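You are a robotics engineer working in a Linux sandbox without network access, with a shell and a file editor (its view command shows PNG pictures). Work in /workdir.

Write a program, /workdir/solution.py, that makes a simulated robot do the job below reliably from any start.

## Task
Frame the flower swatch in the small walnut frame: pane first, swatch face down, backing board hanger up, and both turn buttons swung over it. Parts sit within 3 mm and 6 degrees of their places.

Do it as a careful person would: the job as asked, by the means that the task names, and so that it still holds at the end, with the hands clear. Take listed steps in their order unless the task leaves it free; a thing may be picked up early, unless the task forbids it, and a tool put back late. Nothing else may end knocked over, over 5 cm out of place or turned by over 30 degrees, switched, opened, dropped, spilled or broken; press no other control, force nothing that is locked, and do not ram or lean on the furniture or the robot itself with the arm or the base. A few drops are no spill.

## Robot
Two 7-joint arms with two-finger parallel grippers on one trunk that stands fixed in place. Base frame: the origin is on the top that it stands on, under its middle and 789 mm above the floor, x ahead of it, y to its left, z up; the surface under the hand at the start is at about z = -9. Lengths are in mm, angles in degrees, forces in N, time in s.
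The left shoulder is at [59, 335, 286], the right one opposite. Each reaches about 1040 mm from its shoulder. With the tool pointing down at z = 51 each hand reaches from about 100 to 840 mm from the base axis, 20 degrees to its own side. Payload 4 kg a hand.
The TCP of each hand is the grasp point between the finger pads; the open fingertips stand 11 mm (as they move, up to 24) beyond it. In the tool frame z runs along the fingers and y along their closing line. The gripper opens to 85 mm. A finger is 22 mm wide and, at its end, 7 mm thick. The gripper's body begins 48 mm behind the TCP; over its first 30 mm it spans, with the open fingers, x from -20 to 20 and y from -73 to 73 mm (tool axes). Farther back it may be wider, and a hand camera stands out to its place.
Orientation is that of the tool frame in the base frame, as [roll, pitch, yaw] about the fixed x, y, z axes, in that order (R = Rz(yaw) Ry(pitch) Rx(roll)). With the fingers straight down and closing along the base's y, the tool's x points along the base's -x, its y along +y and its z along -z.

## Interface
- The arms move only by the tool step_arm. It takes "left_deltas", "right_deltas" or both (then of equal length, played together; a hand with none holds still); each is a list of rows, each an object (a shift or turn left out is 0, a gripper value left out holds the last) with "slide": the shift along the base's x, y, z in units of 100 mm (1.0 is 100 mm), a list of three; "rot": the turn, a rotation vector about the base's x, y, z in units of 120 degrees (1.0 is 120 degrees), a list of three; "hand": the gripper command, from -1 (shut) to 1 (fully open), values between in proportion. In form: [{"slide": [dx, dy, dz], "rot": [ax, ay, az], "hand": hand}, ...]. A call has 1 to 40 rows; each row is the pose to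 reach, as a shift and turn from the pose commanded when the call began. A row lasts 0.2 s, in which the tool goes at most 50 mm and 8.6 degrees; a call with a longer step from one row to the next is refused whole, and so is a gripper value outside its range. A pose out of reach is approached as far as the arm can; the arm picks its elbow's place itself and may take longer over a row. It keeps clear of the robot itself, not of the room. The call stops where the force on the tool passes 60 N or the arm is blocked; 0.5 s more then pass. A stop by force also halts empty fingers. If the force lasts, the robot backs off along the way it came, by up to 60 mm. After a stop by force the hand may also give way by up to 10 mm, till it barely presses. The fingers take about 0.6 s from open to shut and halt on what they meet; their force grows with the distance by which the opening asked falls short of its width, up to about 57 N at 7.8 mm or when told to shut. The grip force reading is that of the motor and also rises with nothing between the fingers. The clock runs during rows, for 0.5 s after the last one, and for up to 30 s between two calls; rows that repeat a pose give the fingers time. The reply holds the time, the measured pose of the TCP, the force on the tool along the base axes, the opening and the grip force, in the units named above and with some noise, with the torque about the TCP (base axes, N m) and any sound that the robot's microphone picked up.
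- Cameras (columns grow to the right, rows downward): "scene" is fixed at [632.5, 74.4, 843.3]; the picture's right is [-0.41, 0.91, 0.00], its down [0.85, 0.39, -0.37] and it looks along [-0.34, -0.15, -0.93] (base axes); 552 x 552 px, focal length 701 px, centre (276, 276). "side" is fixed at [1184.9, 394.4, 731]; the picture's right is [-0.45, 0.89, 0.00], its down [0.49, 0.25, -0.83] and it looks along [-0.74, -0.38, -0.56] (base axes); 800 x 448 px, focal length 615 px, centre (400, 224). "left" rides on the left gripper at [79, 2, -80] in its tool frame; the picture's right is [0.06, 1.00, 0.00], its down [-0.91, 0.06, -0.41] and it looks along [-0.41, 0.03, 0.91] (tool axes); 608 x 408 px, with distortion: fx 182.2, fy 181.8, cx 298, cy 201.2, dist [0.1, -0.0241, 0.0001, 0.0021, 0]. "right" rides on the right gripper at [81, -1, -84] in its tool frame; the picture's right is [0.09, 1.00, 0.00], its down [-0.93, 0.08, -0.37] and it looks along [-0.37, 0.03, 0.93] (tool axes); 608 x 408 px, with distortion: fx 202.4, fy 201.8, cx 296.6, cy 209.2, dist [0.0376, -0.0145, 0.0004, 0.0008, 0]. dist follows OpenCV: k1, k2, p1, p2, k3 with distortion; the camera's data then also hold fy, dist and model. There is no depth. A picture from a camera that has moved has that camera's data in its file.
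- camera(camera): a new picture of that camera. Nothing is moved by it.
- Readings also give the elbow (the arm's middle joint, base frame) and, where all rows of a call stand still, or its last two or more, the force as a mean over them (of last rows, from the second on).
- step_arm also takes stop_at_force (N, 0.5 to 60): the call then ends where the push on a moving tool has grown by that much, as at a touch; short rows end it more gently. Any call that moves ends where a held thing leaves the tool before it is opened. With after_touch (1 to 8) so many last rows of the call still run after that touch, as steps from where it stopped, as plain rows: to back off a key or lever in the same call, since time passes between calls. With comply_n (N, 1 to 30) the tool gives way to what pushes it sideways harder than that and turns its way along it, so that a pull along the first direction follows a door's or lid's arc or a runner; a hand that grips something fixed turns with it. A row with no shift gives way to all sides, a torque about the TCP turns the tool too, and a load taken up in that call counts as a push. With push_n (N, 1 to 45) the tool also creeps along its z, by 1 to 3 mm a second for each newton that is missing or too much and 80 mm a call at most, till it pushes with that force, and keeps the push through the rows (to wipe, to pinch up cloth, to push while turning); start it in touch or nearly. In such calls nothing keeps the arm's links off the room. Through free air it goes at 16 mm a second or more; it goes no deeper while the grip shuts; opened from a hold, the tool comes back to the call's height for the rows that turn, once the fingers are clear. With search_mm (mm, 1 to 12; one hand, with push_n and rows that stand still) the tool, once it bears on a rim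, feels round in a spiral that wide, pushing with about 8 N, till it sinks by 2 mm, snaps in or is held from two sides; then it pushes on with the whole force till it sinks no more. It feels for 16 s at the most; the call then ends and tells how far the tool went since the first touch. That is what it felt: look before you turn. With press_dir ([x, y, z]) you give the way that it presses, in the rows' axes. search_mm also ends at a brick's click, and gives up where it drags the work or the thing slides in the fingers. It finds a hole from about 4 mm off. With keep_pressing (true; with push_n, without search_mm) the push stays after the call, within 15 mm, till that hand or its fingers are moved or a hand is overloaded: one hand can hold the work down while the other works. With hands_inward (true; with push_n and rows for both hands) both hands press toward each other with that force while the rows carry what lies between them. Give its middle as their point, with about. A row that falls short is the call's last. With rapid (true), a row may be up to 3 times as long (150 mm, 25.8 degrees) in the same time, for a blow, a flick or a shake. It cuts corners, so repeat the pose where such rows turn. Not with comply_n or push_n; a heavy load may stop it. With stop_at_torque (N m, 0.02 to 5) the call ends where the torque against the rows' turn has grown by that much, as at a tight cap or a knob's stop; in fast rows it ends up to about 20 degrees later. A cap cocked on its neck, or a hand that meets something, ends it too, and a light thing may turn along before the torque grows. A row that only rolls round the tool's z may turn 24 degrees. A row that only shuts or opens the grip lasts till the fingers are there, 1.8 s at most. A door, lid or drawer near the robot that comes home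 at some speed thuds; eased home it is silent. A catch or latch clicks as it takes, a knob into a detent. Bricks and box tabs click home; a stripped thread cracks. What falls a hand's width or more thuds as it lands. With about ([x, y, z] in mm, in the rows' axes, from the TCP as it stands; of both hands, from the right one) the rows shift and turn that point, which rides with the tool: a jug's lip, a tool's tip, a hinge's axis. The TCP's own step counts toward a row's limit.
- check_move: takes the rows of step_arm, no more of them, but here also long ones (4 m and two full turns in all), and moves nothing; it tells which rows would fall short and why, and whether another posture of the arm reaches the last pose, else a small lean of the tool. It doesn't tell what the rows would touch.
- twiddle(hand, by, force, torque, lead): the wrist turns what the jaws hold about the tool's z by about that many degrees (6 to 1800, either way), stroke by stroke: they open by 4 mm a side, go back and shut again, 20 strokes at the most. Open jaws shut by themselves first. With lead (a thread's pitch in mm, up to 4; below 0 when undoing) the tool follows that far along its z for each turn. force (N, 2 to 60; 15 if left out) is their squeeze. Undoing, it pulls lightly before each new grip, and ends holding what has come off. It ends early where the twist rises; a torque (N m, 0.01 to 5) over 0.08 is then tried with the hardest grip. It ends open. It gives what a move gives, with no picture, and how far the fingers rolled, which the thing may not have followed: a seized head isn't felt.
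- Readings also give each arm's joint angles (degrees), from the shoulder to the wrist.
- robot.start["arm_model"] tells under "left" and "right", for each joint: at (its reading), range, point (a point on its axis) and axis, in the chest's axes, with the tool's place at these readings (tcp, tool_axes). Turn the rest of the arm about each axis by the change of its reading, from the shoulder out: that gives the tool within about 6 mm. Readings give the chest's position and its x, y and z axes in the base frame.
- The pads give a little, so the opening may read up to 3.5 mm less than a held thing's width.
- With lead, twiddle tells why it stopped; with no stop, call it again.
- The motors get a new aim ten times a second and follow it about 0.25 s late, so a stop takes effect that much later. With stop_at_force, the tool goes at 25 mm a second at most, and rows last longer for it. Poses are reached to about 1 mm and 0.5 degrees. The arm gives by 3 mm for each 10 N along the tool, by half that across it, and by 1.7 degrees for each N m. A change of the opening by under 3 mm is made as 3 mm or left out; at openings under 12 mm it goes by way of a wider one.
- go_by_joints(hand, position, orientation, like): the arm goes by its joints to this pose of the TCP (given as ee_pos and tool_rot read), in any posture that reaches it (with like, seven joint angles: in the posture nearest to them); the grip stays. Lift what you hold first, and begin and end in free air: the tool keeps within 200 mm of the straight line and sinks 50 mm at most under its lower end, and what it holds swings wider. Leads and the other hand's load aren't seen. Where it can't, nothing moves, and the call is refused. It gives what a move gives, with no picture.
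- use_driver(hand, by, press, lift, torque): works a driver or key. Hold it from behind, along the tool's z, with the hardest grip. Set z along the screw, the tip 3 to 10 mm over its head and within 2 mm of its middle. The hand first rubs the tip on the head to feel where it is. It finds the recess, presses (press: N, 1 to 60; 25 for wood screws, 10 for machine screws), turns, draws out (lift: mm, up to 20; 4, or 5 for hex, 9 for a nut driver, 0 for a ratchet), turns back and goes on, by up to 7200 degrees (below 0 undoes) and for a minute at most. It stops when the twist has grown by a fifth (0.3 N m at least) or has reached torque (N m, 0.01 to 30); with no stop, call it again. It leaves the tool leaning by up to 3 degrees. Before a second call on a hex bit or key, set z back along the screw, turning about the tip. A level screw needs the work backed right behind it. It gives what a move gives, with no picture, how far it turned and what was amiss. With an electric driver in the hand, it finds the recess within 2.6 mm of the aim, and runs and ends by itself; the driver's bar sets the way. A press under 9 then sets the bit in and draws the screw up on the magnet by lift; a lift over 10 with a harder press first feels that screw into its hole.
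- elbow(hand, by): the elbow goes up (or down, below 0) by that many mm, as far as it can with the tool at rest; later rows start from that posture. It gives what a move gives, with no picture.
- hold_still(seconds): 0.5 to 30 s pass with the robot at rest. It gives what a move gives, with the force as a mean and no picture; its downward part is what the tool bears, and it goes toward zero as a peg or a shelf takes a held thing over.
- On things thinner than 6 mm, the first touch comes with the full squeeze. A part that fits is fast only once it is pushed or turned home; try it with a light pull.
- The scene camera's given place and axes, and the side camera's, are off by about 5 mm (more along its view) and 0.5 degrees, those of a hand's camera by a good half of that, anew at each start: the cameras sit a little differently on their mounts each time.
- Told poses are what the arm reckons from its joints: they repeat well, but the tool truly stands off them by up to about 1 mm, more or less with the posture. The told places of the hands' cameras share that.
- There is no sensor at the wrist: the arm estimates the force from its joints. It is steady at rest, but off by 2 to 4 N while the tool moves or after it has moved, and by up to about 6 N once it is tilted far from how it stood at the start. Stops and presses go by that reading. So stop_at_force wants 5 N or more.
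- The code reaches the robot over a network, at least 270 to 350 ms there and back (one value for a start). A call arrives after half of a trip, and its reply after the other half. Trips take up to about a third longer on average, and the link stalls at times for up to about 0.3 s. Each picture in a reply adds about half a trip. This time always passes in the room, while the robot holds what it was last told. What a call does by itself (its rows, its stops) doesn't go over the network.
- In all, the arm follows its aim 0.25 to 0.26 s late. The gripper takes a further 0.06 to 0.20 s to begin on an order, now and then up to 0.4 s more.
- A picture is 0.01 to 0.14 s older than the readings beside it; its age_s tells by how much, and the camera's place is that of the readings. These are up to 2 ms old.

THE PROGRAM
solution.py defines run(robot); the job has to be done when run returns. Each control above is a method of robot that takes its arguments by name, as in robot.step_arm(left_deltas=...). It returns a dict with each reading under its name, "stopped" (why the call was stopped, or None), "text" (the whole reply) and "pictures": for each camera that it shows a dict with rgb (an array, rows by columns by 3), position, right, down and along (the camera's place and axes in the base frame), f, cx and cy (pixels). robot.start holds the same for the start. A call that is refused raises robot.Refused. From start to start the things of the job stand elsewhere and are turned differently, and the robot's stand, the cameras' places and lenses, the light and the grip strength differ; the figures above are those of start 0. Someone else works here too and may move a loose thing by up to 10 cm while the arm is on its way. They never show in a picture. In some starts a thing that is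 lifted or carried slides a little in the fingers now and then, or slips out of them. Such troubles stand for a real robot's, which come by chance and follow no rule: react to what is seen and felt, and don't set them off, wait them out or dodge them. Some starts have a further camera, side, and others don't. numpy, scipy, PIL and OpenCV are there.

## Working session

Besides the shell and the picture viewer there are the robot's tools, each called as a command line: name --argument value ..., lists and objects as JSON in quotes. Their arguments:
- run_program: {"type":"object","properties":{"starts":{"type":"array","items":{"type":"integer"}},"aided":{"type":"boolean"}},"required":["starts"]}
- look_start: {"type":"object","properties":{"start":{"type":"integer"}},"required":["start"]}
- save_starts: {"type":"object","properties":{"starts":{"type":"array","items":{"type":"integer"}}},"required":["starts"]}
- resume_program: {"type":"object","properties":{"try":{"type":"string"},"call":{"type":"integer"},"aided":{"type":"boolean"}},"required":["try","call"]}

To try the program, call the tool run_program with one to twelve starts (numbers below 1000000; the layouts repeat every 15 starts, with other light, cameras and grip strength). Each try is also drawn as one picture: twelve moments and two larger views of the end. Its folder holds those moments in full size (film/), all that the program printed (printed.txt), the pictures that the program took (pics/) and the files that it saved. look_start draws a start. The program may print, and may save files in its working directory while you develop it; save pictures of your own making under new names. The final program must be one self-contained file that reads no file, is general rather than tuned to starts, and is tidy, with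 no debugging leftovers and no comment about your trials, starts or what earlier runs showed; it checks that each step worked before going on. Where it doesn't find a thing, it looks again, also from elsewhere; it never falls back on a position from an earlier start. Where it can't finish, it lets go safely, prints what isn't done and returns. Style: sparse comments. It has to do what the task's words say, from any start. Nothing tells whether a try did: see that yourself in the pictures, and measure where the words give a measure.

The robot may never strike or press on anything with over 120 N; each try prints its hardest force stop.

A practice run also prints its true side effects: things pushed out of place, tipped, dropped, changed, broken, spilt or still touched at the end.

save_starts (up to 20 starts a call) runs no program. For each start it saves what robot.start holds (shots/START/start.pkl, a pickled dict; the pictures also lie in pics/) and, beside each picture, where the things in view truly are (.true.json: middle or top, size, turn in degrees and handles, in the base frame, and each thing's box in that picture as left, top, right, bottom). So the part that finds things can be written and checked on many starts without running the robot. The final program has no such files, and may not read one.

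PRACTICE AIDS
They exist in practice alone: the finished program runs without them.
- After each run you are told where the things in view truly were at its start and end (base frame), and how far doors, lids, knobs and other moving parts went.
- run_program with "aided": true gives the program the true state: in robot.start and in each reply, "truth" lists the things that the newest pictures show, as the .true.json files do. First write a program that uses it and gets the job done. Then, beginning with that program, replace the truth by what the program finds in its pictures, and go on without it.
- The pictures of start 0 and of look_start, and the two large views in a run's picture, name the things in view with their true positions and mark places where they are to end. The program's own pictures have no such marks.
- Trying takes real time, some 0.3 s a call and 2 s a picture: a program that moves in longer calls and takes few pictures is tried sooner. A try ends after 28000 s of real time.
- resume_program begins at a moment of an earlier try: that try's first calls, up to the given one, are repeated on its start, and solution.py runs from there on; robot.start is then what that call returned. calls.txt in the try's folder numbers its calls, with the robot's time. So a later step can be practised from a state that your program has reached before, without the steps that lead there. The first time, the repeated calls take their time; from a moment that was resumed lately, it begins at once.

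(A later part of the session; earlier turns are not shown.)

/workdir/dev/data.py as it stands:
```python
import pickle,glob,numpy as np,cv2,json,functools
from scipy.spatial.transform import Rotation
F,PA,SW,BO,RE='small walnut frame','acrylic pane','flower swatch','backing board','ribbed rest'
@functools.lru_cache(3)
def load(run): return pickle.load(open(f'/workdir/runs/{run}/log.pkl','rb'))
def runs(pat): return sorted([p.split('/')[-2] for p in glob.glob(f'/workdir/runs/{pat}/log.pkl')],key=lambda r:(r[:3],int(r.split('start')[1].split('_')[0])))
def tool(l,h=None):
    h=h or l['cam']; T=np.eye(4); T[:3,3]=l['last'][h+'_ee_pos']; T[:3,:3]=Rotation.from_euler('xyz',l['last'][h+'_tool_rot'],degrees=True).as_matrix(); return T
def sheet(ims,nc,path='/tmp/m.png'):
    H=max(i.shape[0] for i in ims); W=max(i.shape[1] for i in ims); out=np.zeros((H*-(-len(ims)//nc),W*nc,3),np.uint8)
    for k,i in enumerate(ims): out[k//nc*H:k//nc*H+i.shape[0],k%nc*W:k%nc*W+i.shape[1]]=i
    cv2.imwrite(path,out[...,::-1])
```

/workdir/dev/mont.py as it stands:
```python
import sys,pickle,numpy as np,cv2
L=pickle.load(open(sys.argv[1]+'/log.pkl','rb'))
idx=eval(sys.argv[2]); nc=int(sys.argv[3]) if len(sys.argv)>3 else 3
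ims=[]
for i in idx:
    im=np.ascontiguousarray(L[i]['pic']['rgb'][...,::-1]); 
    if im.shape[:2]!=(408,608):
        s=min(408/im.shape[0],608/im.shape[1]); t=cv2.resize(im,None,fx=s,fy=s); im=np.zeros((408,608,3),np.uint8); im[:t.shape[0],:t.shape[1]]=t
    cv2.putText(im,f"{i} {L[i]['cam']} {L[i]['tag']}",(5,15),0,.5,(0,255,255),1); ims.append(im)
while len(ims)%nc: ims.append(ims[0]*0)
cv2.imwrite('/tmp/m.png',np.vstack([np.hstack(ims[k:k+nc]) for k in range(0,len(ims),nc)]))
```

```bash
cd /workdir; cat dev/x_job.py
```

```text
import pickle,time
F,PA,SW,BO,RE='small walnut frame','acrylic pane','flower swatch','backing board','ribbed rest'
class Spy:
    def __init__(s,r):
        s.r=r; s.start=r.start; s.Refused=r.Refused; s.T={}; s.log=[]; s.f=open('trace.txt','w'); s.last={}; s.upd(r.start); s.tag=''
    def upd(s,rep):
        for t in rep.get('truth') or []:
            o=s.T.get(t['name']); s.T[t['name']]=t
            if o and (o['centre']!=t['centre'] or o.get('yaw')!=t.get('yaw')) and 'button' not in t['name']: s.say('      ~',t['name'].split()[-1],t['centre'],t.get('yaw'),t.get('tilt'))
        s.last.update({k:v for k,v in rep.items() if k not in('pictures','truth')})
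    def say(s,*a): print(*a,file=s.f,flush=True)
    def __getattr__(s,n):
        def call(**kw):
            t0=time.time()
            try: rep=getattr(s.r,n)(**kw)
            except s.Refused as e: s.say(n,'REFUSED',e); raise
            h='left' if 'left_deltas' in kw else 'right'
            extra=[l[:200] for l in rep['text'].split('\n') if not l.startswith(('left_','right_','time_s','chest','stops so')) and 'joints allow' not in l]
            if n=='step_arm': s.say(s.tag,h[0],len(kw[h+'_deltas']),'t',rep['time_s'],rep[h+'_ee_pos'],'F',rep[h+'_force'],'o',rep[h+'_opening'],rep[h+'_grasp_force'],np.round(rep[h+'_joint angles']).astype(int),*extra)
            elif n!='camera': s.say(n,h[0],len(kw.get(h+'_deltas',[])),round(time.time()-t0,1),*extra)
            s.upd(rep)
            if n=='camera': s.say('   pic',len(s.log),kw['camera'],s.tag); s.log.append(dict(tag=s.tag,cam=kw['camera'],pic=rep['pictures'][kw['camera']],last=dict(s.last),truth=dict(s.T)))
            return rep
        return call
def pinch_pose(point,d,alpha,w,side):
    a=np.radians(alpha); z=d*np.cos(a)-Z*np.sin(a); n=d*np.sin(a)+Z*np.cos(a)
    T=shift(point+n*w/2-z*tip_reach(w)); T[:3,:3]=np.c_[np.cross(n*side,z),n*side,z]; return T
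class Job:
    def __init__(s,r):
        s.r=r; s.arms=[Arm(r,'left'),Arm(r,'right')]; s.load=np.zeros((0,3)); s.table=0; s.parked=set()
        s.work=np.array([(pos(s.arms[0].pose)+pos(s.arms[1].pose))/2]); s.tall=np.zeros((0,3))
    def thing(s,n):
        t=s.r.T[n]
        if n==BO:
            T=flat_pose(t['centre'],t['yaw'])
            if t['tilt']>3:
                o=min((PA,F),key=lambda m:norm(np.subtract(s.r.T[m]['centre'],t['centre']))); d=np.subtract(s.r.T[o]['centre'],t['centre'])
                ext=t['foot_top_z'][1]-t['foot_top_z'][0]; a=np.radians(t['tilt'])
                ds=[apply(turn(Z*k),X) for k in range(0,360,5)]
                e=min(ds,key=lambda e:abs((abs(e@T[:3,0])*t['size'][0]+abs(e@T[:3,1])*t['size'][1])*np.sin(a)+t['size'][2]*np.cos(a)-ext)-2*e@unit(d))
                T=turn_about(pos(T),np.cross(e,Z)*t['tilt'])@T
            return T@shift(-Z*t['size'][2]/2)
        return flat_pose([*t['centre'][:2],t['foot_top_z'][n in(F,RE)]],t['yaw'])
    def rel(s,n):
        t=s.r.T[n]; Fp=s.thing(F); c=apply(inv(Fp),t['centre']); o=f"{n.split()[-1]} {np.round(c[:2],1)} z{np.subtract(t['foot_top_z'],Fp[2,3])} yaw {wrap(t['yaw']-yaw_of(Fp),180):.0f} tilt {t['tilt']} t={s.r.last['time_s']}"; print(o); s.r.say('=====',o)
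    def crowding(s,poses):
        if not len(s.tall): return 0
        c=np.array([apply(T,HAND_BALLS[:,:3]) for T in poses]); d=c[:,:,None]-s.tall; d[...,2]=np.maximum(d[...,2],0)
        return max(0,np.max(HAND_BALLS[:,3]+15-norm(d).min(-1)))
    def route(s,arm,a,b,load,**k):
        pts=np.vstack([load,[[x,y,20] for x in(-11,11) for y in(-35,35)]]); path=[a]+arm.line(a,b,**k); best=None
        for level in(35,80,130,210):
            up=[shift(Z*max(0,s.table+level-apply(T,pts)[:,2].min()))@T for T in path]; c=s.crowding(up)
            if c<=s.crowding([a,b]): break
        return arm.line(a,up[0],**k)+up[1:]+arm.line(up[-1],b,**k)
    def go(s,arm,T,step=35): s.parked.discard(arm); arm.follow(s.route(arm,arm.aim,T,s.load,step=step))
    def park(s,arm):
        if arm in s.parked: return
        spots=[tool_pose(arm.shoulder+apply(turn(Z*a*arm.outward),X*370),(a-60)*arm.outward) for a in(0,20,40,60,85)]
        s.go(arm,max(spots,key=lambda T:min(300,np.min((pos(T)-s.work)[:,1]*arm.outward)+60))); s.parked.add(arm)
    def choose(s,options):
        ranked=[]
        for arm in s.arms:
            for cost,poses,what in options:
                st=[arm.strain(T) for T in poses]
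                if max(st)<50: ranked.append((cost+max(st)+s.crowding(poses)/2+(arm in s.parked)*.5+sum(gap(a,b)[1] for a,b in zip([arm.aim]+poses,poses))/200,len(ranked),arm,poses,what))
        for c,_,arm,poses,what in sorted(ranked)[:25]:
            s.park(s.arms[arm is s.arms[0]])
            path=[]
            for a,b in zip([arm.aim]+poses,poses): path+=s.route(arm,a,b,s.load)[::-5][::-1]
            s.r.say('try',round(c,1),arm.name,what if not isinstance(what,np.ndarray) else '')
            if arm.can_follow(path[:40]): return arm,poses,what
        raise Trouble('no way')
    def snap(s,c,tag): s.r.tag=tag; s.r.camera(camera=c)
    def look(s,n,tag,height=170,offs=((0,-45),(0,45)),P=None):
        P=s.thing(n) if P is None else P; opts=[]; s.r.tag='look'
        for k in range(4):
            for lean,sw in[(0,np.zeros(3))]+[(1.5,apply(turn(Z*a),X*20)) for a in range(0,360,90)]:
                T=tool_pose(pos(P),yaw_of(P)+45+90*k,sw)
                ps=[T@shift([height*.25-80+x,y,82-height]) for x,y in offs]
                opts.append((lean,ps,(k,sw.round())))
        arm,ps,_=s.choose(opts)
        for T in ps:
            s.go(arm,T)
            if arm.opening<83: arm.grip(85)
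            s.snap(arm.name,tag)
    def board_to(s,targets,tag):
        s.look(BO,'board'); 
        for _ in range(3):
            B=s.thing(BO); opts=[]
            for k in range(4):
                for lean in(0,-15,15,-30,30):
                    G=shift(Z*(5.5+11*abs(np.sin(np.radians(lean)))))@turn(Z*90*k)@DOWN@turn(Y*lean)@shift(-Z*tip_reach(12 if k%2==0 else 26))
                    for j,Tg in enumerate(targets()): opts.append((abs(lean)/10+k%2*1.5,[B@G,Tg@G],(k,lean,j)))
            arm,(g,_),(k,lean,j)=s.choose(opts); G=inv(B)@g; w=26 if k%2 else 12; s.r.tag='board'
            s.go(arm,shift(B[:3,2]*28)@g); arm.grip(w+18); s.snap(arm.name,'board hover')
            if gap(B,s.thing(BO))[0]<3: break
            print('board moved')
        print(' board',arm.name,k,lean,end=' ')
        arm.move(g,10); arm.grip(w+4,w-8,w-8); arm.move(shift(Z*12)@g,8); s.load=apply(inv(G),[[x,y,0] for x in(-43,43) for y in(-27,27)])
        s.snap(arm.name,'board held')
        for _ in range(3):
            Tg=targets()[j]; s.go(arm,shift(Z*24)@Tg@G,25); s.snap(arm.name,tag+' over')
            if gap(Tg,targets()[j])[0]<3: break
            print('frame moved')
        Tg=targets()[j]; arm.move(shift(Z*7)@Tg@G,8); s.snap(arm.name,tag+' near'); hit=arm.touch(shift(-Z*4)@Tg@G); print('touch',hit,np.round(pos(arm.pose)-pos(Tg@G),1))
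        arm.grip(w+14); s.load=np.zeros((0,3)); arm.move(shift(Z*35)@Tg@G,20)
    def pane(s):
        s.look(PA,'pane'); w=s.r.T[PA]['size'][1]
        for _ in range(3):
            P=s.thing(PA); R=s.thing(RE); Fp=s.thing(F); u=-((pos(P)-pos(R))@R[:3,1])/(P[:3,0]@R[:3,1]); opts=[]
            for k in(0,180):
                for lean in(0,-12,12,-25,25):
                    sl=np.sin(np.radians(lean))
                    G=shift([u,0,-6.5+11*abs(sl)])@turn(Z*k)@DOWN@turn(Y*lean)@shift(-Z*tip_reach(w))
                    for j in(0,180): opts.append((abs(lean)/6,[P@G,Fp@turn(Z*j)@G],(k,lean,j)))
            arm,(g,_),(k,lean,j)=s.choose(opts); G=inv(P)@g; s.r.tag='pane'
            s.go(arm,shift(Z*25)@g); arm.grip(w+12); s.snap(arm.name,'pane hover')
            if gap(P,s.thing(PA))[0]<3: break
            print('pane moved')
        arm.move(g,6); arm.grip(w+6,w+2,w-6,w-6); print(' pane',arm.name,lean,round(u,1),round(wrap(yaw_of(P)-yaw_of(R)-90,180)),arm.opening,arm.squeeze,end=' '); arm.move(shift(Z*14)@g,8); s.snap(arm.name,'pane held')
        s.load=apply(inv(G),[[x,y,0] for x in(-43,43) for y in(-27,27)]); depth=6.5
        for _ in range(3):
            Fp=s.thing(F); s.go(arm,shift(Z*22)@Fp@turn(Z*j)@G,25); s.snap(arm.name,'pane over')
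            if gap(Fp,s.thing(F))[0]<3: break
            print('frame moved')
        T=shift(Z*(depth+1))@Fp@turn(Z*j)@G; arm.move(T,6); s.snap(arm.name,'pane near'); s.rel(PA)
        arm.grip(w+8); s.load=np.zeros((0,3)); arm.move(shift(Z*30)@T,20); s.rel(PA)
    def swatch(s):
        s.look(SW,'swatch'); w=s.r.T[SW]['size'][1]; o=5
        for _ in range(3):
            S=s.thing(SW); R=s.thing(RE); Fp=s.thing(F); d=S[:3,1]*np.sign(S[:3,1]@(pos(S)-pos(R))); edge=pos(S)-d*w/2; opts=[]
            def lay(Fp,sg,be,side,th,ww=2.6,back=0,up=0):
                e=Fp[:3,1]*sg; low=pos(Fp)+e*(w/2+1.3-2.6*np.sin(np.radians(be))-back)+Z*(up-5.3); t=np.radians(th); b=np.radians(be)
                return pinch_pose(low+w*(Z*np.sin(t)-e*np.cos(t))-o*(Z*np.sin(b)-e*np.cos(b)),e,be,ww,-side)
            for side,al,sg,be in itertools.product((1,-1),(35,41),(1,-1),(40,50)):
                opts.append(((al-35)/3+(be-40)/8,[pinch_pose(edge,d,al,14,side),lay(Fp,sg,be,side,be)],(side,al,sg,be)))
            arm,_,(side,al,sg,be)=s.choose(opts); pp=lambda p,ww=14: pinch_pose(p,d,al,ww,side); s.r.tag='swatch'
            arm.grip(14); s.go(arm,pp(edge-d*4+Z*20)); s.snap(arm.name,'swatch hover')
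            if gap(S,s.thing(SW))[0]<3: break
            print('swatch moved')
        arm.move(pp(edge-d*3+Z*2),10); hit=arm.touch(pp(edge-d*3-Z*11),5); d1=pos(pp(edge))[2]-pos(arm.pose)[2]-.4
        p=edge+d*(d1/np.tan(np.radians(al))+3)-Z*d1; arm.move(pp(edge-d*3-Z*d1),free=False); arm.move(pp(p),2,free=False); s.snap(arm.name,'swatch under')
        sched=[(0,14),(4,9),(10,0),(18,0),(26,0),(al-2,0)]
        arm.follow([pp(p+d*w*(1-np.cos(np.radians(t)))+Z*w*np.sin(np.radians(t)),max(ww,2.6)) for t,ww in sched],[ww for t,ww in sched])
        arm.move(shift(Z*15-d*8)@arm.aim,12); s.snap(arm.name,'swatch held'); inh=lambda: np.round(apply(inv(arm.pose),s.r.T[SW]['centre'])-Z*(tip_reach(2.6)+w/2),1)
        print(' swatch',arm.name,side,al,sg,be,hit,round(d1,1),arm.opening,inh(),end=' '); s.load=np.array([[x,0,z] for x in(-43,43) for z in(20,20+w)])
        for _ in range(3):
            Fp=s.thing(F); s.go(arm,lay(Fp,sg,be,side,be,back=6,up=22),25); s.snap(arm.name,'swatch over')
            if gap(Fp,s.thing(F))[0]<3: break
            print('frame moved')
        s.snap('scene','swatch over'); print(inh()); L=lambda *a,**k: lay(Fp,sg,be,side,*a,**k)
        arm.move(L(be,back=6),5); arm.move(L(be),2,free=False); s.snap(arm.name,'swatch in'); arm.follow([L(be),L(be,8),L(be,14)],[14,14,14])
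        arm.follow([L(t,14) for t in np.arange(be,18,-2.)]); arm.move(L(20,14,back=12),3); arm.move(L(20,14,back=12,up=30),15); s.load=np.zeros((0,3)); s.rel(SW)
    def button(s,n):
        for _ in range(3):
            Fp=s.thing(F); t=s.r.T[n]; pv=np.array([*t['pivot'][:2],Fp[2,3]]); a0=yaw_of(Fp)+(90 if (pv-pos(Fp))@Fp[:3,0]>0 else -90); opts=[]
            at=lambda a,k,lean: flat_pose(pv,a0+a)@shift([14,0,4.5+11*abs(np.sin(np.radians(lean)))])@turn(Z*k)@DOWN@turn(Y*lean)@shift(-Z*tip_reach(3))
            for k in(0,180):
                for lean in(0,-15,15): opts.append((abs(lean)/5,[at(t['now'],k,lean),at(45,k,lean),at(90,k,lean)],(k,lean)))
            arm,(g,_,_),(k,lean)=s.choose(opts); s.r.tag='button'; arm.grip(14); s.go(arm,shift(Z*20)@g); s.snap(arm.name,'button hover')
            if gap(Fp,s.thing(F))[0]<3: break
            print('frame moved')
        arm.move(g,8); arm.grip(0,0); o=arm.opening; arm.move(shift(-Z*1.5)@g,free=False); f=arm.force
        arm.follow([shift(-Z*1.5)@at(a,k,lean) for a in np.linspace(t['now'],90,16)[1:]],free=False); f2=arm.force; arm.grip(14); arm.move(shift(Z*25)@arm.aim,15)
        print(' button',arm.name,lean,o,f[2],f2,s.r.T[n]['now'],np.round(gap(Fp,s.thing(F)),1))
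    def run(s):
        for a in s.arms: s.park(a)
        s.snap('scene','first')
        if 'side' in s.r.start['pictures']: s.snap('side','first')
        T=s.r.T; s.work=np.array([T[n]['centre'] for n in(F,PA,SW,BO)]); s.table=T[F]['foot_top_z'][0]; s.parked=set()
        s.tall=np.array([[*(np.array(t['centre'])+apply(turn(Z*a),X*t['size'][0]/2))[:2],t['foot_top_z'][1]] for t in T.values() if t.get('foot_top_z',[0,0])[1]>45 for a in range(0,360,30)]).reshape(-1,3)
        opts=[]
        for k in(0,180):
            for span in(120,90,60):
                P=flat_pose([*s.work[:3].mean(0)[:2],s.table],T[RE]['yaw']+k)
                opts.append(((120-span)/15,[P@shift([span*i/2,40*(-1)**i,400])@DOWN@turn(Y*18)@shift([-80,0,82]) for i in range(-2,3)],(k,span)))
        arm,ps,_=s.choose(opts)
        for P in ps: s.go(arm,P); s.snap(arm.name,'overview')
        s.look(F,'frame0')
        def dist(p,n,t=None):
            q=np.abs(apply(inv(flat_pose(T[n]['centre'],T[n].get('yaw',0))),p)[...,:2])-np.array(T[n]['size'][:2])/2; return norm(np.maximum(q,0))
        B=s.thing(BO); cs=apply(B,[[x,y,0] for x in(-43,0,43) for y in(-27,0,27)])
        if min(dist(cs,n).min() for n in(F,RE,PA))<3:
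            from scipy.spatial import Delaunay
            hull=Delaunay(np.vstack([[[0,330],[0,-330]],s.work[:,:2],[np.add(T['small canvas']['centre'][:2],[130,0])]]))
            g=np.array([[x,y,s.table] for x in range(50,600,10) for y in range(-450,300,10)]); g=g[hull.find_simplex(g[:,:2])>=0]
            cl=np.min([dist(g,n)-(40 if T[n]['foot_top_z'][1]>45 else 0) for n in T if 'size' in T[n] and n!=BO]+[norm(g[:,:2]-[60,-330])-80,norm(g[:,:2]-[60,330])-120,norm(g[:,:2])-80],0)
            p=g[np.argmax(np.minimum(cl,60)-.03*norm(g-pos(B)))]; print('park',p,end='')
            s.board_to(lambda:[flat_pose(p,yaw_of(B)+a) for a in(0,90,180,270)],'park')
        s.look(F,'frame'); s.pane(); s.look(F,'pane in'); s.swatch(); s.look(F,'swatch seated')
        s.board_to(lambda:[s.thing(F)@shift(-Z*3.8)@turn(Z*a) for a in(0,180)],'board'); s.rel(BO); s.look(F,'board in')
        s.button('left turn button'); s.button('right turn button'); s.look(F,'done')
        for a in s.arms: s.park(a)
        s.snap('scene','end'); print('t',s.r.last['time_s'])
def run(robot):
    r=Spy(robot)
    try: Job(r).run()
    except Trouble as e: print('TROUBLE',r.tag,e); r.tag='trouble'; r.camera(camera='scene')
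    finally: pickle.dump(r.log,open('log.pkl','wb'))
```

```bash
cd /workdir/dev; cat > /tmp/v1.py <<'E'
import sys; sys.path.insert(0,'/workdir/dev')
from data import *
ims=[]
for r in runs('007*'):
    L=load(r); ims.append(L[0]['pic']['rgb'])
sheet(ims,4,'/tmp/a.png')
L=load('007_start6')
for i,l in enumerate(L): print(i,l['cam'],l['tag'],end='; ')
import pprint; pprint.pprint(L[0]['truth'],width=220,compact=True)
E
python /tmp/v1.py; python mont.py ../runs/007_start6 '[2,4,6,7,9,11,13,15,17,19,21,23]' 3
```

```text
0 scene first; 1 side first; 2 right overview; 3 right overview; 4 right overview; 5 right overview; 6 right overview; 7 right frame0; 8 right frame0; 9 right frame; 10 right frame; 11 right pane; 12 right pane; 13 right pane hover; 14 right pane held; 15 right pane over; 16 right pane near; 17 right pane in; 18 right pane in; 19 left swatch; 20 left swatch; 21 right swatch hover; 22 right swatch under; 23 right swatch held; 24 right swatch over; 25 scene swatch over; 26 right swatch in; 27 right swatch seated; 28 right swatch seated; 29 left board; 30 left board; 31 left board hover; 32 left board held; 33 left board over; 34 left board near; 35 left board in; 36 left board in; 37 left button hover; 38 left button hover; 39 left done; 40 left done; 41 scene end; {'acrylic pane': {'centre': [457.0, -243.0, 17.0], 'foot_top_z': [15.0, 18.0], 'name': 'acrylic pane', 'size': [90.0, 57.0, 2.0], 'tilt': 0, 'yaw': 102.0},
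 'backing board': {'centre': [200.0, -326.0, 6.0], 'foot_top_z': [-2.0, 13.0], 'name': 'backing board', 'size': [90.0, 57.0, 15.0], 'tilt': 0, 'yaw': 106.0},
 'flower swatch': {'centre': [272.0, -273.0, 17.0], 'foot_top_z': [15.0, 19.0], 'name': 'flower swatch', 'size': [90.0, 57.0, 3.0], 'tilt': 0, 'yaw': 100.0},
 'left turn button': {'axis': [0.0, 0.0, 1.0], 'centre': [329.0, -142.0, 18.0], 'moves': 'turns', 'name': 'left turn button', 'now': 0.0, 'pivot': [323.0, -132.0, 13.0], 'shut_open': [90.0, 0.0]},
 'ribbed rest': {'centre': [362.0, -257.0, 7.0], 'foot_top_z': [-2.0, 15.0], 'name': 'ribbed rest', 'size': [249.0, 80.0, 17.0], 'tilt': 0, 'yaw': 10.0},
 'right turn button': {'axis': [0.0, 0.0, 1.0], 'centre': [416.0, -67.0, 18.0], 'moves': 'turns', 'name': 'right turn button', 'now': 0.0, 'pivot': [422.0, -77.0, 13.0], 'shut_open': [90.0, 0.0]},
 'small canvas': {'centre': [245.0, 78.0, 7.0], 'foot_top_z': [-1.0, 15.0], 'name': 'small canvas', 'size': [199.0, 199.0, 16.0], 'tilt': 0, 'yaw': 19.0},
 'small walnut frame': {'centre': [373.0, -105.0, 5.0], 'foot_top_z': [-2.0, 13.0], 'name': 'small walnut frame', 'size': [132.0, 99.0, 14.0], 'tilt': 0, 'yaw': 29.0},
 'sponge': {'centre': [278.0, 386.0, 15.0], 'corners': [[288.0, 439.0, 27.0], [233.0, 416.0, 16.0], [267.0, 333.0, 1.0], [322.0, 356.0, 15.0]], 'name': 'sponge', 'top_z': 30.0},
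 'teal dotted cotton': {'centre': [246.0, 79.0, -1.0],
                        'corners': [[331.0, 248.0, -1.0], [75.0, 163.0, -1.0], [159.0, -95.0, -1.0], [415.0, -10.0, -1.0]],
                        'lies_open': 1.0,
                        'name': 'teal dotted cotton',
                        'own_corners': [[159.0, -95.0, -1.0], [415.0, -10.0, -1.0], [331.0, 248.0, -1.0], [75.0, 163.0, -1.0]],
                        'top_z': -1.0}}
```

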